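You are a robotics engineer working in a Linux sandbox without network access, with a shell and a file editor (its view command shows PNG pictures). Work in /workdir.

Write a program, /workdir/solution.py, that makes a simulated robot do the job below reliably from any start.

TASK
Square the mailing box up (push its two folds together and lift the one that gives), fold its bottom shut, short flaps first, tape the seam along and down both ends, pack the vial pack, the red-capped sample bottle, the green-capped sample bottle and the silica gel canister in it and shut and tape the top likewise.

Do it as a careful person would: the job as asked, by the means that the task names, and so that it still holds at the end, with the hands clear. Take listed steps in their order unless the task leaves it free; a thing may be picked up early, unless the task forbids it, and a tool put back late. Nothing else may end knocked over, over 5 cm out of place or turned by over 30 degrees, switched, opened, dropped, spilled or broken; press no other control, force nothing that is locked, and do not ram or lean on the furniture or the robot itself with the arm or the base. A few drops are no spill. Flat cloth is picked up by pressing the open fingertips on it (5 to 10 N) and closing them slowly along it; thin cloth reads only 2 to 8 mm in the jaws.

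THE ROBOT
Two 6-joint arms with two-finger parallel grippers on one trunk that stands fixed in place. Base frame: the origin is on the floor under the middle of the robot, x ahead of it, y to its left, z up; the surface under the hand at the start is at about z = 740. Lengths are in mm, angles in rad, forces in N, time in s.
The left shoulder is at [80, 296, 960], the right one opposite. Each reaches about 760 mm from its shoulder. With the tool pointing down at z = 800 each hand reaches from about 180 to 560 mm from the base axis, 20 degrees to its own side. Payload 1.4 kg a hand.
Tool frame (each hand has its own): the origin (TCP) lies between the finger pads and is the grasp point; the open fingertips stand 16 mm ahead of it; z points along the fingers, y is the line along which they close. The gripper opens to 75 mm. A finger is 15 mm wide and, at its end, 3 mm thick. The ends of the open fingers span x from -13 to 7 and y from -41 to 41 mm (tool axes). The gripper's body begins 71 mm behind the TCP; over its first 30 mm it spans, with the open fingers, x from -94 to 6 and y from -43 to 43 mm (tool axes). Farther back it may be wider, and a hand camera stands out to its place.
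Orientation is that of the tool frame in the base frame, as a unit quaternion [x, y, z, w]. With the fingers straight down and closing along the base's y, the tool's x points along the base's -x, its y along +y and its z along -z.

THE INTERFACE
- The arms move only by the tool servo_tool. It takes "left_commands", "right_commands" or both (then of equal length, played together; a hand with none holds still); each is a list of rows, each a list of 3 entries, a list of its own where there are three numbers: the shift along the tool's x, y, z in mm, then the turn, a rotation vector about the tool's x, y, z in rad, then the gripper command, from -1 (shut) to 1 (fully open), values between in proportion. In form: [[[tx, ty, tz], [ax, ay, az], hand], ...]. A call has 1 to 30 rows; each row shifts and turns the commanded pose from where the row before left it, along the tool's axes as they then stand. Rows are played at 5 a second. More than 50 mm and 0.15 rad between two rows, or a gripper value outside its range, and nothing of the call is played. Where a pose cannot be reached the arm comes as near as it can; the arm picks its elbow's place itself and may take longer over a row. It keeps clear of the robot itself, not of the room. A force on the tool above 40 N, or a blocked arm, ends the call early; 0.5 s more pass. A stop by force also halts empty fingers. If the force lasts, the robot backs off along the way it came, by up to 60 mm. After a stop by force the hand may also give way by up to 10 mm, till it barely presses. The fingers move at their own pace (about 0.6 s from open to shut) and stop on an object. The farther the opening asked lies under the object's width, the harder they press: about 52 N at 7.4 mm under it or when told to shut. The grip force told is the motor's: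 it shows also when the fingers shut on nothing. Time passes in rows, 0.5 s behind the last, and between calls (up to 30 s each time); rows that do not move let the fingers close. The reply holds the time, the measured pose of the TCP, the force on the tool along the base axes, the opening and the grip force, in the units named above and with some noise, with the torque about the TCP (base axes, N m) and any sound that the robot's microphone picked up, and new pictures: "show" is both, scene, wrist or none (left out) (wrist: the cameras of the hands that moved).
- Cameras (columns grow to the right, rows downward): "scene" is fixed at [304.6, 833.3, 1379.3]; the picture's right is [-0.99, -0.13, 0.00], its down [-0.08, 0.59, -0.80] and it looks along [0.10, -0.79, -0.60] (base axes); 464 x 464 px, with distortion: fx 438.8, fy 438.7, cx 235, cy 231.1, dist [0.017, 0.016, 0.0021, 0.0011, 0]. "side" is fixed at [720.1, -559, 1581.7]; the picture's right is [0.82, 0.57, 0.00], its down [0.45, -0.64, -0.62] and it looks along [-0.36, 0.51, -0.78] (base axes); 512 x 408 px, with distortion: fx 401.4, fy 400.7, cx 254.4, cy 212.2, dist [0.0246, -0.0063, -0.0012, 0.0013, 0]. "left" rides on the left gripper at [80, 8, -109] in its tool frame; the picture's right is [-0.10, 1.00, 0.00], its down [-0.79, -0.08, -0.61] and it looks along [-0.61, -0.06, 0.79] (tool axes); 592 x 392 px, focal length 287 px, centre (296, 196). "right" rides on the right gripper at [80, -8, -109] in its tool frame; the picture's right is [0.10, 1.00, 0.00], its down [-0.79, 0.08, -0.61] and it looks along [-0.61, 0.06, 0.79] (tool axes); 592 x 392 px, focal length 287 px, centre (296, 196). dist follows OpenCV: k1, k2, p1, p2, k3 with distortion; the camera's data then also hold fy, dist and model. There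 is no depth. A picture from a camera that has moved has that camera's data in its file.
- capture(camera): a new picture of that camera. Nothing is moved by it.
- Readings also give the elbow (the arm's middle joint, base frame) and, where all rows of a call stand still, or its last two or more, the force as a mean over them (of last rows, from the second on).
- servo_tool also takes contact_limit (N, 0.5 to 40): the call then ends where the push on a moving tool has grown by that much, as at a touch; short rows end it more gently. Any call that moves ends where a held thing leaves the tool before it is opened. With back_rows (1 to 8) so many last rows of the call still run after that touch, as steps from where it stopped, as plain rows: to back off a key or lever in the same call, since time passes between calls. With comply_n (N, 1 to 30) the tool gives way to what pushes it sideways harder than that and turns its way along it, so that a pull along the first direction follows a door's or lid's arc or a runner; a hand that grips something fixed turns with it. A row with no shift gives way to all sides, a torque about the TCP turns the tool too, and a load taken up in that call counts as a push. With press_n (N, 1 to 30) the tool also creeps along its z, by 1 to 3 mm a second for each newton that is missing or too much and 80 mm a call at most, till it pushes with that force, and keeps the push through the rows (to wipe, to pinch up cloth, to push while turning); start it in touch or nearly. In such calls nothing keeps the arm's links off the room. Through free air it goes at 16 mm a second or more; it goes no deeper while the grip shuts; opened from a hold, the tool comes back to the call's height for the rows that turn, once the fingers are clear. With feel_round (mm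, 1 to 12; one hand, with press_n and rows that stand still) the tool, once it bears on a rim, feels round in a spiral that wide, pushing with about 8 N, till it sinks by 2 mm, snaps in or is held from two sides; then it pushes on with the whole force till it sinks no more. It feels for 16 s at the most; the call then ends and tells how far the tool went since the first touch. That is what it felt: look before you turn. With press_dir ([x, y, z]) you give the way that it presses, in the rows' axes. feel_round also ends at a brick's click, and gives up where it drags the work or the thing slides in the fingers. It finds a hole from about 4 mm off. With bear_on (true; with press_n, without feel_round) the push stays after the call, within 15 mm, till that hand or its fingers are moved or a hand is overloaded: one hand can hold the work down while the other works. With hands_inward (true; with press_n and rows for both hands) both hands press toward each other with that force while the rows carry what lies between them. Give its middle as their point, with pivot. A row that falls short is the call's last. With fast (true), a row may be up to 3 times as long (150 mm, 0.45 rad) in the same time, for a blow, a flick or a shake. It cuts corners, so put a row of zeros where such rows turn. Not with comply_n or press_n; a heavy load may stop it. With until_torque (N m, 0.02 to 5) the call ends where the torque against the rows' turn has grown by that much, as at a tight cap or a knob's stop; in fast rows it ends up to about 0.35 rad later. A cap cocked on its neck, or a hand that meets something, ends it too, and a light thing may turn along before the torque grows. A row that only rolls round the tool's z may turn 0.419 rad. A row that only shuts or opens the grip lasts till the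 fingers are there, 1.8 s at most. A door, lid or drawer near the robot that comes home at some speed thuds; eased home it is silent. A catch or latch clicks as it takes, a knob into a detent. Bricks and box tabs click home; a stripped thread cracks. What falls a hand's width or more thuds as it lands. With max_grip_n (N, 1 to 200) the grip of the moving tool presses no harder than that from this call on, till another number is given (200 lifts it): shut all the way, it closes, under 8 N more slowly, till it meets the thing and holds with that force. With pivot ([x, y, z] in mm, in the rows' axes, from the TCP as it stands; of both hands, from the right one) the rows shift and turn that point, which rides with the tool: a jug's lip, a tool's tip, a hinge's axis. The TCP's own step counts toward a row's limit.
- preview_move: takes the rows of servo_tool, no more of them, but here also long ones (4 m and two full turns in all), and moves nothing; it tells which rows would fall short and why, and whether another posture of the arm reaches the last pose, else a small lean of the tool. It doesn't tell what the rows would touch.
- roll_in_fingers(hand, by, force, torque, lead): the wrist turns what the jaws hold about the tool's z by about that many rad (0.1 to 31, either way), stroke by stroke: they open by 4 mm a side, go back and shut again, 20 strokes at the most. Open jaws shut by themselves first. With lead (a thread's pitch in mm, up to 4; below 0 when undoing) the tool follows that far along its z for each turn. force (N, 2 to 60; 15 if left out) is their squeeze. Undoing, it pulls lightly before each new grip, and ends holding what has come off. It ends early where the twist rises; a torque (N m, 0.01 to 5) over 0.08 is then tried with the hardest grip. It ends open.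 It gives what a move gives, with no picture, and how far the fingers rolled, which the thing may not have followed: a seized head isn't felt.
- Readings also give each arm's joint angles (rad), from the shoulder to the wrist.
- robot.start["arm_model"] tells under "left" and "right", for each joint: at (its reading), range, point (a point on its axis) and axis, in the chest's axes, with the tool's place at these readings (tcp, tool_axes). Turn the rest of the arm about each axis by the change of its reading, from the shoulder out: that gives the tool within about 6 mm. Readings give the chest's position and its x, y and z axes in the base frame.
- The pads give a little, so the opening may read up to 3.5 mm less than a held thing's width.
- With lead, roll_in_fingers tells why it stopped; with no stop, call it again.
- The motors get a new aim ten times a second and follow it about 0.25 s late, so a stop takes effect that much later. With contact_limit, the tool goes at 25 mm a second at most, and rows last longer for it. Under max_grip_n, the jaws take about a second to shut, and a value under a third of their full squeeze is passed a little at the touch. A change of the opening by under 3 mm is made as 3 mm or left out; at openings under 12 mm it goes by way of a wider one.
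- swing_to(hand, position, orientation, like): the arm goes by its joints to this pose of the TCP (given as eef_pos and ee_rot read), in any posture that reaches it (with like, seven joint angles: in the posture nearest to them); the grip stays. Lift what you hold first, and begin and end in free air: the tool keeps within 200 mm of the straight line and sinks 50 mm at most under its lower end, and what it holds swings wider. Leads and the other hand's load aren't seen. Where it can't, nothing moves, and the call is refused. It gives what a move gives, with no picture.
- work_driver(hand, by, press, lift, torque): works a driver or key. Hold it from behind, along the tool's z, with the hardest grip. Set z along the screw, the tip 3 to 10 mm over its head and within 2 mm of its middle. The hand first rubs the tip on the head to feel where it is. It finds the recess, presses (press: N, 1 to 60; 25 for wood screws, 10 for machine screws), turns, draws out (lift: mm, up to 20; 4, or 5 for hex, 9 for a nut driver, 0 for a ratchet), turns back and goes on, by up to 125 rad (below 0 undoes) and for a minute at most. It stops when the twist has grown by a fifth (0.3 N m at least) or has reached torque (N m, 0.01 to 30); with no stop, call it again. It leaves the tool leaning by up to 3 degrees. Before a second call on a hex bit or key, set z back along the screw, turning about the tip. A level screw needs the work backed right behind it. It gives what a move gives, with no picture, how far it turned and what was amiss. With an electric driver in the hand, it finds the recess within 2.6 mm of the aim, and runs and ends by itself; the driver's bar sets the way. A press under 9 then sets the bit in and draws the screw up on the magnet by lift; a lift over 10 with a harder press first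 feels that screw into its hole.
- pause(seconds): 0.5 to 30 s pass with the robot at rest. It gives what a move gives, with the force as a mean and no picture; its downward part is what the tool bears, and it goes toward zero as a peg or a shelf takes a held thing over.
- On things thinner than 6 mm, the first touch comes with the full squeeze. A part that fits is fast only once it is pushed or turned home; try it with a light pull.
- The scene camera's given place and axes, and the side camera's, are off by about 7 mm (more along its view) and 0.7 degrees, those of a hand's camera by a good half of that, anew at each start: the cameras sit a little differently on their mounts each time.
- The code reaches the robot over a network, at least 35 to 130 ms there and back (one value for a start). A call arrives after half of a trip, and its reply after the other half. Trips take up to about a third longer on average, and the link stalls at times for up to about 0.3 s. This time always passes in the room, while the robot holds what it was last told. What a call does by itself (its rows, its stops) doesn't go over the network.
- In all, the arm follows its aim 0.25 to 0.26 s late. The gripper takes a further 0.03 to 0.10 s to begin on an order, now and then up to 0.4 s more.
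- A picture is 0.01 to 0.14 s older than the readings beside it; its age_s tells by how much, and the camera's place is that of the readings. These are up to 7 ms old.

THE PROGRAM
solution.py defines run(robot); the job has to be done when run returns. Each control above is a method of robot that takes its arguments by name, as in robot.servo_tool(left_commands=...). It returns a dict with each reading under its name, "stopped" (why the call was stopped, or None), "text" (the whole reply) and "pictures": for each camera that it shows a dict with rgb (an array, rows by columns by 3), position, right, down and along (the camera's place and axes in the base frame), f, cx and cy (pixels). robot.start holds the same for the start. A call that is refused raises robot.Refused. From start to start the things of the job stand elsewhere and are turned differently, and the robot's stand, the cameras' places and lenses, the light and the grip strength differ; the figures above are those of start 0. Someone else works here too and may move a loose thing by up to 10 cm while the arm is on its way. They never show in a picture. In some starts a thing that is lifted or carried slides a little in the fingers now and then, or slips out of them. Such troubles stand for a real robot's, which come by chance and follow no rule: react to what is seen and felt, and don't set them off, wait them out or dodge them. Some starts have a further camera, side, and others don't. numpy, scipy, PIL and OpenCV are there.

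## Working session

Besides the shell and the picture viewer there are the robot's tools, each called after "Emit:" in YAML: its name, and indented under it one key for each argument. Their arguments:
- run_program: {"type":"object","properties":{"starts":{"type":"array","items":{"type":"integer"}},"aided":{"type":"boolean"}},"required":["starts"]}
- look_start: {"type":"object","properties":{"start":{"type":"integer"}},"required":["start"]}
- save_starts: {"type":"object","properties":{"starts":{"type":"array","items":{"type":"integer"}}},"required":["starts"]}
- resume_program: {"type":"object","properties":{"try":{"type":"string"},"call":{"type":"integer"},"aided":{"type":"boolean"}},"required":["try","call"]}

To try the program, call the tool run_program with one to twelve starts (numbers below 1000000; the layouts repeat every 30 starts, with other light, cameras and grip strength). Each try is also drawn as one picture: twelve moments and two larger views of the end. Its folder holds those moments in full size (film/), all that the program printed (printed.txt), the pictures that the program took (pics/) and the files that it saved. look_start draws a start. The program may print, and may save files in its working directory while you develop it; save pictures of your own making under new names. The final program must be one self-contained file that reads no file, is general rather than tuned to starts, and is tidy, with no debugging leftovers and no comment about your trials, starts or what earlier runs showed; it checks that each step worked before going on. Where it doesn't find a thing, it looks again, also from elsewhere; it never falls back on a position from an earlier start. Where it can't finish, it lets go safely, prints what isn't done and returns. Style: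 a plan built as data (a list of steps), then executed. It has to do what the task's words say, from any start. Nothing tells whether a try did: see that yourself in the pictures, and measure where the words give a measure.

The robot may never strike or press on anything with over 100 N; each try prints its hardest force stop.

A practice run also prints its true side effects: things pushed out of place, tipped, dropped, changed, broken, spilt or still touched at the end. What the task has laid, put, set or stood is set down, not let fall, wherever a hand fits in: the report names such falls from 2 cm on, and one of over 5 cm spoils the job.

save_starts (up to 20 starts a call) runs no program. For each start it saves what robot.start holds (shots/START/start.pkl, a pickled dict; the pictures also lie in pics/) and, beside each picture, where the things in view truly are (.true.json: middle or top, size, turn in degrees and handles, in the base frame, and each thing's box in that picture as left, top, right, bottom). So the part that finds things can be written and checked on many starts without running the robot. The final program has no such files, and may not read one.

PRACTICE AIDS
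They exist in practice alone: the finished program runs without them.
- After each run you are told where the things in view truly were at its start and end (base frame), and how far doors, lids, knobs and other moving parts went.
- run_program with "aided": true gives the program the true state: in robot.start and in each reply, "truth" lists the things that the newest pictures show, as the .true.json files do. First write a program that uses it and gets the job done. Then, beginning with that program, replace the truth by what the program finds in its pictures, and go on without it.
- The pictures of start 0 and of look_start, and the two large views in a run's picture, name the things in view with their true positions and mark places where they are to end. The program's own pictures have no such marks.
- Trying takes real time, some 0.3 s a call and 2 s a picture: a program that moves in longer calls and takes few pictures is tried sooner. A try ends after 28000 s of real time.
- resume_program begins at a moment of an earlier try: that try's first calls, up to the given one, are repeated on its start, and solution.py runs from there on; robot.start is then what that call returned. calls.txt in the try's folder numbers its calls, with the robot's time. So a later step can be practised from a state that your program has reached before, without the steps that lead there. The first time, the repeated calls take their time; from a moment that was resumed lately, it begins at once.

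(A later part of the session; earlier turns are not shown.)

```bash
cd /workdir && cat src/e_things.py src/h_box.py src/dev.py
```

```text
# ---------------------------------------------------------------- the loose things

def disc(*radii):
    return np.array([r * heading(a + r) for r in radii for a in range(0, 360, 20)])


def oblong(x0, x1, y0, y1):
    """Points round a rectangle."""
    xs, ys = np.linspace(x0, x1, 14), np.linspace(y0, y1, 5)
    return np.array([(x, y, 0) for x in xs for y in (y0, y1)] + [(x, y, 0) for x in (x0, x1) for y in ys])


@dataclass(frozen=True)
class Kind:
    """What a thing looks like from above: points on its top that have its colour, and points round it that have not."""
    name: str
    colour: str
    height: float
    radius: float
    inside: np.ndarray
    outside: np.ndarray
    period: float = 0.0


VIALS = Kind("vial pack", "white", 38, 19, np.vstack([oblong(-36, 36, -15, 18), oblong(-30, 30, -12, 2)]),
             np.vstack([oblong(-42, 42, -21, 24), oblong(-50, 50, -28, 31)]), 180)
RED = Kind("red-capped sample bottle", "red", 70, 13, disc(5, 11), disc(16, 22))
GREEN = Kind("green-capped sample bottle", "green", 70, 13, disc(5, 11), disc(16, 22))
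CANISTER = Kind("silica gel canister", "white", 42, 22, disc(10, 20), disc(25, 33))
GUN = Kind("tape gun", "blue", 54, 37, np.vstack([disc(20, 34), oblong(-180, -72, -32, -17) - 8 * Z]),
           np.vstack([disc(41, 48), oblong(-200, -58, -39, -10) - 8 * Z]), 360)
ITEMS = (VIALS, RED, GREEN, CANISTER)


def colours(view):
    """Masks of the colours that tell the things apart, judged against the table's own blue."""
    red, green, blue = np.moveaxis(view.colour + 6, 2, 0)
    cool = np.log(blue / red)
    laid, seen = Chart.lay(view, np.dstack([cool, green]), TABLE)
    laid = laid[seen & (laid[..., 0] > 0.12) & (Chart.distance(400 * X) < 550)]
    tint, light = np.median(laid, 0) if len(laid) > 20 else (0.35, 110)
    masks = {"red": (red > 1.4 * green) & (green < 1.22 * blue),
             "green": (green > 1.25 * red) & (green > 1.12 * blue),
             "white": (cool < 0.3 * tint) & (cool > -0.3) & (green > 0.9 * light) & (red < 1.2 * green) & (green < 1.15 * red),
             "blue": (cool > 1.2 * tint + 0.17) & (blue > green),
             "table": (cool > 0.5 * tint) & (cool < 1.25 * tint + 0.15) & (blue > green)}
    return {name: mask.astype(np.float32) for name, mask in masks.items()}


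def match(kind, views, places):
    """How well the thing fits the pictures at each place (x, y, angle): 1 at best."""
    points = np.vstack([kind.inside, kind.outside])
    c, s = cos(places[:, 2:]), sin(places[:, 2:])
    world = np.stack([places[:, :1] + c * points[:, 0] - s * points[:, 1], places[:, 1:2] + s * points[:, 0] + c * points[:, 1],
                      np.broadcast_to(points[:, 2] + TABLE + kind.height, (len(places), len(points)))], -1)
    total, count = np.zeros(world.shape[:2]), np.full(world.shape[:2], 1e-6)
    for view in views:
        middle = world[len(world) // 2].mean(0)
        if view.sees(middle + disc(0, 25)).mean() > 0.3:
            pixels, ray = view.project(world), view.frame[:3, 3] - middle
            weight = view.sample(view.free, pixels) * unit(ray)[2] ** 2 / norm(ray)
            total, count = total + weight * view.sample(view.masks[kind.colour], pixels), count + weight
    share = np.where(count > 1e-4, total / count, 0.5)
    return share[:, :len(kind.inside)].mean(1) - share[:, len(kind.inside):].mean(1)


def spot(kind, views, near=None, radius=140, taken=()):
    """The pose on the table of a thing that the views show, or None."""
    evidence, count = 0, 0.3
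    for view in views:
        view.masks = view.masks or colours(view)
        mask, seen = Chart.lay(view, view.masks[kind.colour], TABLE + kind.height)
        evidence, count = evidence + mask * seen, count + seen
    offsets = np.hypot(*np.mgrid[-12:13, -12:13]) * Chart.CELL
    core, ring = offsets < kind.radius, (offsets > kind.radius + 6) & (offsets < kind.radius + 22)
    scores = cv2.filter2D(evidence / count, -1, core / core.sum() - ring / ring.sum())
    if near is not None:
        scores[Chart.distance(near) > radius] = 0
    for place in taken:
        scores[Chart.distance(place) < 35] = 0
    best = (0.5, None)
    for _ in range(5):
        cell = np.unravel_index(scores.argmax(), scores.shape)
        if scores[cell] < 0.15:
            break
        place = vec(*Chart.XY[cell], 0)
        scores[Chart.distance(place) < 30] = 0
        for step, turns in ((4, np.arange(-kind.period / 2, kind.period / 2 + 1, 5)), (2, np.arange(-6, 7, 1.5)), (1, np.arange(-2, 2.1, 0.5))):
            shifts = np.arange(-3, 4) * step
            places = place + np.stack(np.meshgrid(shifts, shifts, turns if kind.period else [0]), -1).reshape(-1, 3)
            fits = match(kind, views, places)
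            place = places[fits > fits.max() - 0.01].mean(0) if step < 4 else places[fits.argmax()]
        if fits.max() > best[0]:
            best = (fits.max(), pose(level(place, TABLE), turn(Z, place[2])))
    return best[1]


def bare_table(views):
    """The cells of the chart where the pictures show the table top."""
    votes, count = 0, 0
    for view in views:
        view.masks = view.masks or colours(view)
        mask, seen = Chart.lay(view, view.masks["table"], TABLE)
        votes, count = votes + mask * seen, count + seen
    return cv2.medianBlur((votes > 0.34 * count + 0.1).astype(np.uint8), 5) > 0


# ---------------------------------------------------------------- squaring the box and standing it up

SQUARE_ENOUGH, FOLDING_ANGLE = 78, 109
BOTTOM_PLACE, PACKING_PLACE, TIPPING_PLACE = vec(420, -15, TABLE), vec(410, -10, TABLE), vec(480, 0, TABLE)


def square_up(job):
    """The left hand stops one fold. The right pushes the other toward it and lifts it, well past square, as card springs back."""
    if job.box.shear > SQUARE_ENOUGH:
        return
    flat = job.box.shear < 8
    if flat and job.attempt:
        place_flat_box(job)
    rig, (centre, angle) = job.rig, flat_place(job.box)
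    along, slant, most = heading(angle), (40, 48, 34)[job.attempt % 3], 27 + 3 * min(job.attempt, 2)
    job.shapes += [replace(job.box, shear=shear) for shear in (2.2, 30.0, 60.0, 88.0)]

    def leaning(lean):
        return axes(along * sin(lean) - Z * cos(lean), cross(along, Z))

    def stop(force, off=0, up=0):
        return touching(centre - (208 + off) * along + up * Z, leaning(slant), TIP, SHUT, force * along - min(9, force) * Z)

    def span():
        return norm(rig.point("right", TIP - 37.5 * Y) - rig.point("left", TIP))

    def push(force, off=0, up=0):
        return touching(centre + (202 + off) * along + up * Z, leaning(-12), TIP - 37.5 * Y, OPEN, -force * along + np.sign(up - 1) * Z * (force > 0))

    def cradle(shear, press=0, lift=0, up=0):
        """One finger on the upper wall and one behind the fold press it toward the short wall's foot and swing it on."""
        wall = along * cos(shear) + Z * sin(shear)
        point = centre - (38 - max(0, shear - 85) / 3) * along + (2 * CARD + up) * Z + SHORT * wall
        return touching(point, leaning(-12), TIP + 37.5 * Y, OPEN, lift * (Z * cos(shear) - along * sin(shear)) - press * wall)

    def raise_fold(*stages):
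        goals = [cradle(shear, press, 3.5) for shear, press in stages]
        rig.move(pace=10, left=[stop(-goal.force @ along) for goal in goals], right=goals)

    if flat:
        rig.travel(left=stop(0, 17, 130), right=push(0, 23, 130))
        rig.move(left=stop(0, 17, 40), right=push(0, 23, 40))
        rig.move(pace=8, left=[stop(0, 14, -3), stop(0, -8, -3)], right=push(0, 25, -4))
        rig.move(pace=10, hold=1, left=stop(10), right=push(10))
        centre, at_first = centre + along * ((rig.point("left", TIP) - centre) @ along + 203), span()
        for force in (19, most):
            rig.move(pace=12, left=stop(force), right=push(force))
        rig.move(pace=6, hold=3, left=stop(most), right=push(most, -1, 28))
        raise_fold((20, 20), (30, 14), (45, 10))
        tell(f"span {span()-at_first:.0f}")
        if span() > at_first - 14:
            rig.move(pace=10, left=[stop(7), stop(0, 20), stop(0, 20, 90)], right=[push(7), push(0, 20), push(0, 20, 90)])
            raise Trouble("the fold did not give")
    else:
        rig.travel(left=stop(0, 17, 130), right=cradle(job.box.shear, up=70))
        rig.move(pace=10, left=[stop(0, 14, -3), stop(0, -3, -3)], right=[cradle(job.box.shear, up=20), cradle(job.box.shear)])
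    raise_fold(*[(shear, 8) for shear in range(30, 106, 15) if shear > (45 if flat else job.box.shear)])
    rig.move(pace=10, left=stop(0), right=cradle(105, 8, 2))
    rig.move(pace=15, left=[stop(0, 30, 25), stop(0, 65, 130), stop(0, 90, 230)])
    overlook(job, "left")
    rig.move(pace=10, right=[cradle(shear, 4, 4) for shear in (115, 125, 135, 142)])
    rig.pause(5)
    tell("over")
    rig.move(pace=10, right=[cradle(shear) for shear in range(135, 89, -15)] + [cradle(88, up=45)])
    overlook(job, "right")
    job.box = replace(job.box, shear=88.0)
    look(job, looseness(25, 8, 15))
    if job.box.shear <= SQUARE_ENOUGH:
        raise Trouble("the box has not come up square")


def upright(box):
    return box.frame[2, 2] > 0.5


def pinch_card(job):
    job.rig.set_grip("left", SHUT, **HARD)
    if not 1 < job.rig.width("left") < 8:
        raise Trouble("the fingers missed the flap")


def stand_up(job, place):
    """Pinches the upper flap at the near end and tips the box up onto its far end."""
    if upright(job.box):
        return
    rig, box = job.rig, job.box
    standing = upright_box(place, FOLDING_ANGLE, np.array([box.flaps[0], np.zeros(4)]))
    job.shapes.append(standing)
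    half = WALL_HEIGHTS[0] / 2 + (FLAP if box.flaps[0, 0] < 45 else 3)
    start, first = level(box.middle, TABLE), azimuth(-box.frame[:3, 2])
    pinch = axes(heading(-32), heading(58))

    def at(tip, pitch, up=0, back=0, grip=None):
        frame = turn(Z, first + wrap(FOLDING_ANGLE - 90 - first) * tip / 90) @ turn(Y, tip)
        middle = start + (place - start) * tip / 90 + (half * sin(tip) + 87 * cos(tip) + up) * Z
        return touching(middle + frame @ vec(-111, 20, 85), frame @ turn(Y, pitch) @ pinch, back * Z, grip)

    rig.travel(left=at(0, 22, 80, 55, 0.0))
    rig.move(left=at(0, 22, 0, 55))
    rig.move(pace=10, hold=1, left=at(0, 22, 5))
    pinch_card(job)
    rig.move(pace=15, swing=6, left=[at(tip, max(5, 22 - tip / 2), 15) for tip in range(15, 91, 15)])
    rig.move(pace=6, hold=1, left=at(90, 2.5, -3))
    rig.set_grip("left", 0.0)
    rig.move(pace=15, left=at(90, 0, 20, 70))
    overlook(job, *HANDS)
    job.box = standing
    look(job, looseness(25, 10, 5, upper=[8] * 4))
    if not upright(job.box):
        raise Trouble("the box has not come upright")


def lid(box):
    """The frame on the upright box's top: x along the seam toward the left hand, y toward the robot."""
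    return pose(box.middle + WALL_HEIGHTS[0] / 2 * Z, box.frame[:3, :3])


def on_box(job, point, rotation, tip, grip=None, force=NONE):
    """Like touching, but in the axes of the box's top."""
    frame = lid(job.box)
    return touching(carry(frame, point), frame[:3, :3] @ rotation, tip, grip, frame[:3, :3] @ force)


def face_robot(job):
    """Slides the taped box to where both hands reach its end walls."""
    for _ in range(5):
        frame = lid(job.box)
        centre, angle = frame[:3, 3] + 2 * Z, azimuth(frame[:3, 0])
        if norm(level(centre - TIPPING_PLACE)) < 22 and abs(angle - 90) < 7:
            return
        after = level(TIPPING_PLACE, centre[2])
        slide(job, centre, after, 90 - angle, {hand: 85 * SIDE[hand] * frame[:3, 0] + 15 * frame[:3, 1] for hand in HANDS}, 5)
        overlook(job, *HANDS)
        job.box = upright_box(after, 90, job.box.flaps)
        look(job, looseness(25, 10))
    raise Trouble("the box will not slide into place")


def tip_over(job):
    """Lifts the box between two fingertips, off its middle, so that it swings onto its side with the open end nearest."""
    if not upright(job.box):
        return
    face_robot(job)
    rig, frame = job.rig, lid(job.box)
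    start, first = carry(frame, vec(0, 60, -50)), azimuth(frame[:3, 0])
    top, end, back = level(start, 990) + 20 * X, level(start, 884) + 35 * X, heading(first + 90)
    lying = Box(pose(level(end, TABLE + CARD + SHORT / 2), axes(back, cross(Z, back))), 90.0, job.box.flaps[::-1])
    job.shapes += [job.box, lying]

    def both(*stages):
        return {hand: [at(hand, *stage) for stage in stages] for hand in HANDS}

    def at(hand, point, roll, force=0, gap=0):
        inward, way = -SIDE[hand] * heading(first), heading(first - 90) * cos(50) - Z * sin(50)
        rotation = axes(way * cos(78) + inward * sin(78), -way) @ turn(Z, SIDE[hand] * (128 - roll))
        return touching(point - (124.5 + gap) * inward, rotation, TIP, SHUT, force * inward + 0.6 * Z * (force > 0))

    rig.travel(**{hand: at(hand, start + 110 * Z, 0, 0, 40) for hand in HANDS})
    rig.move(pace=20, **both((start, 0, 0, 30)))
    rig.settle(**{hand: at(hand, start, 0, 0, 10) for hand in HANDS})
    rig.move(pace=8, hold=1, **both((start, 0, 11)))
    rig.move(pace=8, swing=4.5, hold=3, **both((top, 75, 11)))
    tell("top")
    rig.move(pace=8, swing=4.5, hold=1, **both((end, 90, 11)))
    rig.move(pace=10, **both((end, 90, 0, 30), (end + 110 * Z, 90, 0, 40)))
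    overlook(job, *HANDS)
    job.box = lying
    look(job, looseness(25, 10, 5))
    if upright(job.box):
        raise Trouble("the box has not tipped over")




# ================= DEV =================
import pickle, base64, time, traceback
np.set_printoptions(precision=1,suppress=True,linewidth=220)
LOG=[]; SNAP=[]; TR={}; VIEWS=[]; BASE=0; RESUME=None; ONLY=None; UPTO=None; FITS=[]
def _pack(o):
    if isinstance(o,Spy): return {'__spy':1}
    if isinstance(o,tuple) and hasattr(o,'_fields'): return {'__nt':type(o).__name__,'v':[_pack(x) for x in o]}
    if isinstance(o,Kind): return {'__k':o.name}
    if isinstance(o,dict) and 'rgb' in o: return dict(o,rgb=None,__shape=o['rgb'].shape)
    if isinstance(o,dict): return {k:_pack(v) for k,v in o.items() if k not in(('pictures','truth','arm_model') if 'text' in o else ())}
    if isinstance(o,(list,tuple)): return type(o)(_pack(x) for x in o)
    if hasattr(o,'__dict__') and type(o).__name__ in globals(): return {'__c':type(o).__name__,'v':_pack(o.__dict__)}
    return o
def _unpack(o,spy):
    if isinstance(o,dict):
        if '__spy' in o: return spy
        if '__k' in o: return [k for k in (*ITEMS,GUN) if k.name==o['__k']][0]
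        if '__shape' in o: return dict(o,rgb=np.zeros(o['__shape'],np.uint8))
        if '__nt' in o: return globals()[o['__nt']](*[_unpack(x,spy) for x in o['v']])
        if '__c' in o:
            x=object.__new__(globals()[o['__c']]); x.__dict__.update(_unpack(o['v'],spy)); return x
        return {k:_unpack(v,spy) for k,v in o.items()}
    if isinstance(o,(list,tuple)): return type(o)(_unpack(x,spy) for x in o)
    return o
class Spy:
    def __init__(s,r): s._r=r; s.start=r.start; s.Refused=r.Refused; s._take('start',r.start)
    def _take(s,n,r):
        LOG.append((n,{k:v for k,v in r.items() if k not in('pictures','arm_model')},JOB and dict(JOB.rig.aim)))
        for t in r.get('truth') or []: TR[t['name'].replace('mailing box ','')]=dict(t,at=len(LOG))
        if r.get('stopped'): print('  !stop',BASE+len(LOG)-1,r['stopped'][:150])
    def __getattr__(s,n):
        def f(**k):
            try: r=getattr(s._r,n)(**k)
            except s.Refused: LOG.append((n,{},None)); raise
            s._take(n,r); return r
        return f
JOB=None
_view=Rig.view
def _v(self,name):
    v=_view(self,name); v.no=BASE+len(LOG)-1; VIEWS.append((v.no,name,v.reading,self.reply.get(name+'_width'),v.balls,self.eyes.errors.copy())); return v
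Rig.view=_v
_fit=Eyes.fit
def _f(self,views,box,loose,*a,**k):
    r=_fit(self,views,box,loose,*a,**k); FITS.append(([getattr(v,'no',0) for v in views],_pack(box),loose,_pack(r.box),r.share,r.counts)); return r
Eyes.fit=_f
def sh(n): return ''.join(w[0] for w in n.split())
def truebox():
    """true frame origin and long axis from the newest truth"""
    m=TR.get('mailing box'); k=max((TR[n] for n in('back wall','left wall','right wall') if n in TR),key=lambda t:t['at'],default=None)
    if not m or not k: return None
    fl=max((TR[n] for n in('front bottom flap','front top flap','back bottom flap','back top flap') if n in TR),key=lambda t:t['at'])
    z=-vec(*k['axis']) if 0 else vec(*k['axis']); x=heading(m['yaw']) if abs(fl['axis'][2])<.05 else vec(*fl['axis']); return vec(*m['centre']),x,z
def T(tag='',cams=None):
    if JOB is None: return
    for c in (JOB.rig.fixed if cams is None else cams): JOB.rig.view(c)
    tell(tag)
def tell(tag=''):
    b=JOB.box; o=''; t=truebox() if TR else None
    if b is not None:
        o=f"box {b.frame[:3,3].round()} az{azimuth(b.frame[:3,0]):.0f} sh{b.shear:.0f} fl{b.flaps[1].round()}"
        if t:
            w=b.corners()[:4].mean(1)[[0,2]]; e=min((t[0]-x for x in w),key=norm); o+=f" err{e.round()} {wrap(azimuth(t[1])-azimuth(b.frame[:3,0]),180):.1f}"
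    print(f"[{BASE+len(LOG)-1} t{JOB.rig.reply['time_s']:.0f}] {tag}",o,' '.join(f"{sh(n)}={t['now']:.0f}" for n,t in TR.items() if 'now' in t and abs(t['now'])>3 and n not in('right wall','back wall')))
def truelid():
    t=truebox(); b=JOB.box
    if not t: return lid(b)
    x=level(t[1]); x=unit(x)*np.sign(x@b.frame[:3,0]); n=cross(Z,x); c=t[0]-86.75*n*np.sign((t[0]-b.middle)@n)
    ws=[vec(*TR[k]['centre']) for k in('left wall','right wall') if k in TR and TR[k]['at']==TR['mailing box']['at']]
    if ws: c=c+x*np.mean([(w-c)@x-121.75*np.sign((w-c)@x) for w in ws])
    return pose(c+50.5*Z,axes(Z,x))
def gtrue(job):
    from scipy.optimize import least_squares
    t=TR['blue tape gun']; c=vec(*t['centre']); v=vec(*t['handles'][0])-c; G0=gun_pose(job)[:3,:3]
    def res(w):
        G=turn(w)@G0; hz=np.hypot(*G[:2,0])
        return np.r_[(G@vec(-94,-16.8,0)-v)/.5,(np.degrees(np.arccos(G[2,2]))-t['tilt'])/.4,wrap(azimuth(G[:,0])-t['yaw'])*hz/.4,w/3]
    G=turn(least_squares(res,np.zeros(3)+.01).x)@G0; return pose(c+G@vec(35,7.5,-29),G)
GT=[0]
def gtell(job,cmd,roller):
    h=''.join(l[7] for e in LOG[GT[0]:] for l in e[1].get('text','').split('\n') if l.startswith('heard')); GT[0]=len(LOG); o=''
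    if 'blue tape gun' in TR:
        g=inverse(truelid())@gtrue(job); o=f"{carry(g,ROLLER).round()} l{np.degrees(np.arctan2(-g[0,0],-g[2,0])):.0f} sk{g[0,2]*57:.0f} ti{g[2,2]*57:.0f}"
    if VERB: print(' ',*[f'{c:.0f}' for c in cmd],roller.round(),o,h)
VERB=True
def itell(job):
    if TR: f=inverse(truelid()); print('   ',[(k.name[0],carry(f,vec(*TR[k.name]['centre'])).round(),TR[k.name].get('tilt')) for k in ITEMS if k.name in TR and k.name in job.packed])
def run(robot):
    global JOB
    spy=Spy(robot); first=0; t0=time.time()
    if RESUME: name,st,tr=pickle.loads(base64.b64decode(RESUME)); JOB=_unpack(st,spy); TR.update({k:dict(v,at=0) for k,v in tr.items()}); first=[s.name for s in PLAN].index(name) if name else 0; JOB.rig.eyes.arms=JOB.rig.arms; JOB.__dict__.update({k:v for k,v in dict(packed=set(),loads={},shapes=[]).items() if k not in JOB.__dict__})
    else: JOB=Job(spy)
    steps=PLAN[first:]
    if UPTO: steps=steps[:[UPTO in s.name for s in steps].index(True)+1]
    def wrapstep(s):
        def act(job,*a):
            SNAP.append((BASE+len(LOG)-1,s.name,_pack(job),dict(TR)))
            r=s.act(job,*a); tell(s.name[:22]); return r
        return s._replace(act=act)
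    try:
        if ONLY: globals()[ONLY](JOB)
        else: execute(JOB,[wrapstep(s) for s in steps])
        SNAP.append((BASE+len(LOG)-1,PLAN[first+len(steps)].name if first+len(steps)<len(PLAN) and not ONLY else None,_pack(JOB),dict(TR)))
    except Exception: print(traceback.format_exc()[-900:])
    finally: pickle.dump(dict(log=LOG,snap=SNAP,views=VIEWS,fits=FITS,base=BASE),open('log.pkl','wb')); print('real',round(time.time()-t0),'s',len(VIEWS),'pics')
_out=[]
import builtins
def print(*a,**k):
    l=' '.join(map(str,a)); open('dev.txt','a').write(l+'\n')
    if not l.startswith((' ','[')) or l.startswith('  !'): builtins.print(l[:260])
```

```bash
cd /workdir && cat src/j_tape.py src/k_pack.py
```

```text
# ---------------------------------------------------------------- the tape gun

HANDLE, ROLLER, GUN_MIDDLE = vec(-100, -24.5, 29), vec(106.5, -58, 31), vec(-15, -12.5, 24)
GUN_WEIGHT = 4.6
TAPING_GRASP = pose(HANDLE + 3 * X, axes(-Z, X))
ROLL_RIMS = ((55.0, 1), (39.5, -1))
HALFWAY = pose(vec(450, -450, 1080), turn(Z, 20) @ turn(Y, -60) @ DOWN)


def gun_pose(job):
    return job.rig.tool("right") @ job.gun_in_hand


def bearing_gun(job, gun, force=NONE):
    """The goal that has the gun in that pose, bears its weight and pushes with its roller."""
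    roller, weight = carry(gun, ROLLER), GUN_WEIGHT * Z
    return Goal(gun @ inverse(job.gun_in_hand), None, force + weight, roller, cross(carry(gun, GUN_MIDDLE) - roller, weight) / 1000)


def gun_above(job, place, height):
    return bearing_gun(job, above(job, "right", place @ inverse(job.gun_in_hand), height).tool @ job.gun_in_hand)


def measure_gun(job, on_table=False):
    """Fits the rims of the roll of tape to the hand's own picture. On the table the gun lies level; in the air it may tilt."""
    rig, view = job.rig, job.rig.view("right")
    gun, ways = gun_pose(job), np.array([heading(angle) for angle in range(110, 251, 2)])
    rims = np.vstack([ways * radius + GUN.height * Z for radius, _ in ROLL_RIMS])
    outward = np.vstack([ways * sign for _, sign in ROLL_RIMS])
    freedoms = np.eye(6)[[0, 1, 2 if on_table else 4]]
    if on_table:
        gun = gun @ pose(HANDLE) @ pose(NONE, turn(Y, np.degrees(gun[2, 0]))) @ pose(-HANDLE)

    def moved(twist):
        return gun @ pose(HANDLE) @ nudge(twist) @ pose(-HANDLE)

    for reach in (60, 40, 20, 10, 5, 4):
        pixels = view.project(carry(gun, rims))
        normals = view.project(carry(gun, rims + outward)) - pixels
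        normals /= np.linalg.norm(normals, axis=1, keepdims=True)
        offsets = view.find_edges(pixels, normals, reach)
        found = np.isfinite(offsets) & (pixels[:, 1] > 5)
        if found.sum() < 25:
            raise Trouble("the gun does not sit in the hand as it should")
        rates = np.array([((view.project(carry(moved(f * 0.01), rims)) - pixels) * normals).sum(1) / 0.01 for f in freedoms]).T
        gun = moved(np.linalg.lstsq(rates[found], offsets[found], rcond=None)[0] @ freedoms)
    job.gun_in_hand = inverse(rig.tool("right")) @ gun


def take_gun(job, grasp):
    rig = job.rig
    tool = take(job, "right", GUN, lambda place: place @ grasp, HARD)
    job.gun_in_hand = inverse(rig.tool("right")) @ shifted(rig.tool("right") @ inverse(grasp), (tool[2, 3] - rig.point("right")[2]) * Z)
    if grasp is TAPING_GRASP:
        measure_gun(job, on_table=True)
    rig.held = np.c_[carry(job.gun_in_hand, GUN_BALLS[:, :3]), GUN_BALLS[:, 3]]
    rig.move(pace=12, right=[gun_above(job, job.things[GUN.name], height) for height in (25, 100)])


def lay_gun(job, place):
    rig = job.rig
    rig.travel(pace=25, right=gun_above(job, place, 100))
    check_hold(job, "right", GUN)
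    rig.move(pace=15, right=gun_above(job, place, 30))
    rig.settle(right=gun_above(job, place, 14))
    tool = place @ inverse(job.gun_in_hand)
    rig.move(pace=6, hold=1, right=[bearing_gun(job, place), Goal(tool)])
    release(job, "right", 38)
    job.things[GUN.name], job.gun_in_hand, rig.held = place, None, rig.held[:0]
    rig.move(pace=20, right=[above(job, "right", tool, 50), above(job, "right", tool, 150)])


def move_gun(job, target):
    """Carries the gun to the target and sees that it lies there."""
    rig = job.rig
    grasps = [pose(HANDLE - 5 * X, turn(Y, -lean) @ DOWN) for lean in (0, 10, 20, 30, 40)]
    take_gun(job, max(grasps, key=lambda g: min(6, *[rig.slack("right", Goal(p @ g)) for p in (job.things[GUN.name], target)])))
    if job.gun_home is None:
        job.gun_home = job.things[GUN.name]
    lay_gun(job, target)
    rig.set_grip("right", OPEN)
    job.things[GUN.name] = find(job, GUN, [rig.view("right")], target[:3, 3])
    miss = gap_between(target, job.things[GUN.name])
    tell(f"gun miss {miss}")
    if norm(miss[:3]) > 25 or norm(miss[3:]) > 12:
        raise Trouble("the gun does not lie where it should")


def lay_gun_ready(job):
    """Lays the gun where the hand can take it the way round that taping needs."""
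    move_gun(job, GUN_REST)


def put_gun_back(job):
    move_gun(job, job.gun_home)
    overlook(job, *HANDS)


# ---------------------------------------------------------------- taping
# Places are in the axes of the box's top. The tape runs up the far end (-x), along the seam and down the near end.

TAPE_DRAG, TAPE_CONTRAST = 1.5, 0.12
FAR_END = ((-62, -40, 2), (-62, -40, 4.5), (-46, -40, 4.5), (-30, -40, 4.5), (-14, -40, 4))
FIRST_HALF = ((-108, -32, 5), (-95, -22, 7), (-78, -12, 8), (-60, -5, 9))
SECOND_HALF = ((-30, 0, 8), (0, 5, 8), (30, 10, 8), (58, 10, 8), (82, 15, 8), (100, 35, 7), (108, 55, 6), (112, 68, 4))
NEAR_END = ((12, 74, 3), (16, 74, 5.5), (27, 74, 5.5), (38, 74, 5.5), (51, 62, 5.5), (64, 62, 5.5))


def roll_to(job, point, lean, force=NONE, pace=8):
    """Leads the gun's roller to a point on the line of the seam, and returns where on that line it got to."""
    frame, attitude = lid(job.box), axes(Y, -X * sin(lean) - Z * cos(lean))
    gun = frame @ pose(point + (job.lane + job.trim[0]) * Y, turn(job.trim[1:]) @ attitude) @ pose(-ROLLER)
    goal = bearing_gun(job, gun, frame[:3, :3] @ force)
    if pace:
        job.rig.move(pace=pace, swing=3.5 * pace / 8, hold=2, right=goal)
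    else:
        job.rig.travel(pace=30, right=goal)
    reached = inverse(frame) @ gun_pose(job)
    roller, most = carry(reached, ROLLER), vec(25, 8, 8, 8)
    job.trim = np.clip(job.trim - 0.5 * np.r_[roller[1] - job.lane, rotvec(reached[:3, :3] @ attitude.T)], -most, most)
    gtell(job, (point[0], point[2], lean, force[0], force[2]), roller)
    return roller * (X + Z)


def roll_along(job, at, normal, stages):
    """Rolls over one face, through stages (place, lean, push). Each push is counted from where the roller was found to bear."""
    ahead = cross(Y, normal)
    for place, lean, push in stages:
        at = roll_to(job, place * ahead + (at @ normal) * normal, lean, TAPE_DRAG * ahead - push * normal)
    return at


def round_edge(job, at, normal, lean, push):
    """Creeps on until the roller sinks in beyond the face's edge."""
    ahead = cross(Y, normal)
    for creep in range(8, 56, 4):
        now = roll_to(job, at + creep * ahead, lean, TAPE_DRAG * ahead - push * normal)
        if (at - now) @ normal > 8:
            return now
    raise Trouble("the roller does not get round the edge")


def rips(job):
    """How often the tape has been heard to come off the roll since it last parted."""
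    return " ".join(job.rig.heard).split("snap")[-1].count("rip")


def line_up(job):
    """Sights along the seam with the hand that holds the flaps, and moves the gun's lane so that the roller lies on it."""
    view, frame = job.rig.view("left"), lid(job.box)
    roller, across = carry(inverse(frame) @ gun_pose(job), ROLLER), np.arange(-50, 50.1, 0.5)

    def profiles(image, places):
        return view.sample(image, view.project(carry(frame, places[:, None] + across[:, None] * Y)))

    places = np.linspace(vec(-70, 0, 2), vec(20, 0, 2), 19)
    red = profiles(view.colour[..., 0], places)
    darkness = (cv2.blur(red, (15, 1)) - red) * (np.abs(across) < 17)

    def evidence(line):
        offsets = line[0] + line[1] * places[:, 0]
        return sum(np.interp(offset, across, row) for offset, row in zip(offsets, darkness)) - (offsets ** 2).mean() - 2e4 * line[1] ** 2

    middle, slope = max(((m, s) for m in np.arange(-14, 14.1, 0.5) for s in np.arange(-0.06, 0.061, 0.005)), key=evidence)
    orange = profiles(view.tape(), np.linspace(vec(roller[0], 0, roller[2] - 8), vec(roller[0], 0, roller[2] + 22), 16)).mean(0)
    window = np.convolve(orange - 0.3, np.ones(96), "same")
    if window.max() < 15:
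        raise Trouble("the roller is not in sight")
    job.lane = roller[1] - across[window > window.max() - 0.5].mean() + middle + slope * -LONG / 2
    tell(f"lane {job.lane:.1f} seam {middle} {slope:.3f} roller {across[window > window.max() - 0.5].mean():.1f} {window.max():.0f}")


def seam_hold(job, along, force, up=0.0, lean=28):
    """The left hand's open fingers hold both long flaps down."""
    return on_box(job, vec(along, 0, 2 + up), axes(-X * sin(lean) - Z * cos(lean), X), vec(7, 0, 16), OPEN, -force * Z)


def edge_hold(job, force, up=0.0):
    """The left hand's shut fingers hold the box down beside the tape's lane."""
    way = heading(-50)
    return on_box(job, vec(95, -68, 2 + up), axes(-way * sin(45) - Z * cos(45), -way), vec(-7, 0, 16), SHUT, -force * Z)


def tape_contrast(views, frame, place, normal):
    """How much a place on the seam's line differs in colour from the card beside it; None where no view shows it."""
    points, contrasts = carry(frame, place + vec(-12, 12, -46, 46)[:, None] * Y), []
    for view in views:
        if view.sees(points).all() and unit(view.frame[:3, 3] - points[0]) @ frame[:3, :3] @ normal > 0.2:
            red, green, blue = view.sample(view.colour, view.project(points)).T + 3
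            contrasts.append(norm(np.log([red / blue, red / green]) @ vec(1, 1, -1, -1)) / 2)
    return max(contrasts, default=None)


def check_tape(job):
    """Looks at the seam and the near end. On the far end, which no hand can face, the tape was heard to take."""
    overlook(job, "right")
    job.rig.travel(left=gazing("left", vec(220, 220, 1130), carry(lid(job.box), vec(70, 0, -50))))
    views, frame = inspect(job, looseness(15, 8, 5, upper=(8, 0, 8, 0))), lid(job.box)
    if job.box.flaps[1, [FAR, NEAR]].min() < 70:
        raise Trouble("the flaps have sprung open")
    job.box = with_flaps(job.box, {FAR: 90, NEAR: 90})
    for name, normal, places in (("seam", Z, np.linspace(vec(-105, 0, 2), vec(105, 0, 2), 15)),
                                 ("near end", X, np.linspace(vec(123, 0, -14), vec(123, 0, -32), 3))):
        contrasts = [tape_contrast(views, frame, place, normal) for place in places]
        tell(f"{name} {[c and round(float(c), 2) for c in contrasts]}")
        if sum(contrast is not None and contrast < TAPE_CONTRAST for contrast in contrasts) > 1:
            raise Trouble(f"there is no tape on the {name}")


def tape_seam(job):
    rig = job.rig
    job.shapes += [with_flaps(job.box, {FAR: far, NEAR: near}) for far in (50, 90) for near in (50, 90)]
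    if rig.slack("right", Goal(job.things[GUN.name] @ TAPING_GRASP)) < 3:
        lay_gun_ready(job)
    take_gun(job, TAPING_GRASP)
    rig.travel(pace=25, right=bearing_gun(job, HALFWAY @ job.gun_in_hand))
    rig.travel(left=seam_hold(job, 145, 0, 85, 40))
    rig.move(left=seam_hold(job, 45, 0, 75, 40))
    for up, force in ((30, 3), (10, 6), (0, 12), (0, 16)):
        rig.move(pace=8, hold=1, left=seam_hold(job, 45, force, up))
    job.box, job.trim, job.lane = with_flaps(job.box, {FAR: 90, NEAR: 90}), np.zeros(4), 0.0
    tell("held")
    roll_to(job, vec(-185, 0, 30), -35, pace=0)
    measure_gun(job)
    roll_to(job, vec(-165, 0, 4), -40)
    line_up(job)
    for extra in (0, 1.5, 3):
        roll_to(job, vec(-162, 0, -62), -40, pace=16)
        roll_to(job, vec(-152, 0, -62), -40)
        rig.heard.clear()
        at = roll_along(job, vec(-136, 0, 0), -X, np.array(FAR_END) + vec(0, 0, extra))
        if rips(job) >= 2:
            break
        roll_to(job, vec(-160, 0, -14), -40)
    else:
        raise Trouble("the tape does not take on the far end")
    at = roll_along(job, round_edge(job, at, -X, -38, 3), Z, FIRST_HALF)
    rig.move(pace=12, left=[seam_hold(job, 45, 0), seam_hold(job, 65, 0, 45)])
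    rig.travel(left=edge_hold(job, 0, 45))
    rig.move(pace=12, left=edge_hold(job, 0, 10))
    for force in (8, 16):
        rig.move(pace=10, hold=1, left=edge_hold(job, force))
    at = roll_along(job, at, Z, SECOND_HALF)
    at = roll_along(job, round_edge(job, at, Z, 72, 3.5), X, NEAR_END)
    rig.heard.clear()
    for lean in (50, 40, 34, 28, 20):
        at = roll_along(job, at, X, [(62, lean, 4)])
        if "".join(rig.heard).endswith("snap"):
            break
    roll_to(job, vec(170, 0, -60), 25)
    roll_to(job, vec(175, 0, 50), 15, pace=16)
    roll_to(job, vec(0, 0, 90), 0, pace=24)
    rig.move(pace=15, left=[edge_hold(job, 0), edge_hold(job, 0, 90)])
    rig.travel(pace=25, right=bearing_gun(job, HALFWAY @ job.gun_in_hand))
    overlook(job, "left")
    measure_gun(job)
    lay_gun(job, GUN_REST)
    check_tape(job)


# ---------------------------------------------------------------- packing

FLOOR = TABLE + 7
Berth = namedtuple("Berth", "along across roll pitch", defaults=(0, 0))
Berth.__doc__ = "A place of the tool in the box. Roll leans the fingers toward the far wall, pitch toward the other hand's end."
BERTHS = {VIALS.name: (Berth(0, -22, 14), Berth(0, -46, 14)),
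          RED.name: (Berth(19, 18), Berth(20, -10)),
          GREEN.name: (Berth(-12, 37), Berth(18, 35)),
          CANISTER.name: (Berth(-37, 16, 0, 15), Berth(-18, 13, 0, 8))}


def in_box(job, hand, berth, height):
    """The tool pointing down into the box and closing across it. The canister's berth lies where its hand has room."""
    frame, mirror = lid(job.box), np.sign(job.things[CANISTER.name][1, 3])
    rotation = frame[:3, :3] @ turn(X, -berth.roll) @ axes(-Z, SIDE[hand] * X) @ turn(Y, -berth.pitch)
    return pose(level(carry(frame, vec(mirror * berth.along, berth.across, 0)), FLOOR + height), rotation)


def lies_inside(job, hand, kind):
    """Looks into the box for the thing, from one place after another."""
    for across in (0, -30, 30):
        job.rig.travel(**{hand: above(job, hand, in_box(job, hand, Berth(0, across), 0), 215, OPEN)})
        place = spot(kind, [job.rig.view(hand)], job.box.middle, 130)
        if place is not None and (np.abs(carry(inverse(lid(job.box)), place[:3, 3])[:2]) < vec(LONG, SHORT) / 2).all():
            tell(f"inside {across} {carry(inverse(lid(job.box)), place[:3, 3])[:2]}")
            return True
    return False


def lower_in(job, hand, kind):
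    """Brings the thing down where there is room, moves it over to its berth and stands it there."""
    rig, height = job.rig, pick(job, hand, kind)
    entry, berth = (in_box(job, hand, b, height * cos(b.roll + b.pitch) + GRASP_WIDTH[kind.name] / 2 * sin(b.roll + b.pitch))
                    for b in BERTHS[kind.name])
    rig.move(**{hand: above(job, hand, rig.tool(hand), 110)})
    rig.travel(pace=30, **{hand: above(job, hand, entry, 215)})
    check_hold(job, hand, kind)
    rig.move(pace=15, **{hand: [above(job, hand, entry, up) for up in (170, 130, 95)]})
    rig.settle(**{hand: above(job, hand, entry, 75)})
    rig.move(pace=10, **{hand: [above(job, hand, entry, up) for up in (40, 12)]})
    rig.move(pace=6, **{hand: Goal(shifted(berth, 10 * Z))})
    rig.settle(**{hand: Goal(shifted(berth, 7 * Z))})
    rig.play({hand: [(shifted(rig.aim[hand], -9 * Z), None)]}, 5, 4, 1)
    release(job, hand, 14)
    rig.move(pace=12, **{hand: Goal(shifted(berth, (106 - height) * Z))})
    rig.move(pace=15, **{hand: [above(job, hand, in_box(job, hand, Berth(0, 0), 0), up) for up in (140, 180, 215)]})


def pack(job, kind):
    """Stands the thing near the middle of the box, where the short flaps will pass it."""
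    hand = nearest_hands(job.things[kind.name])[0]
    if not (job.attempt and lies_inside(job, hand, kind)):
        if grasp_pose(job, hand, kind, job.things[kind.name])[1] < LEAST_ROOM:
            park(job, kind)
        hand = nearest_hands(job.things[kind.name])[0]
        lower_in(job, hand, kind)
        if not lies_inside(job, hand, kind):
            raise Trouble(f"the {kind.name} is not to be seen in the box")
    job.packed.add(kind.name)
    overlook(job, hand)
    look(job, looseness(15, 6, 3, upper=[5] * 4))
    itell(job)
```

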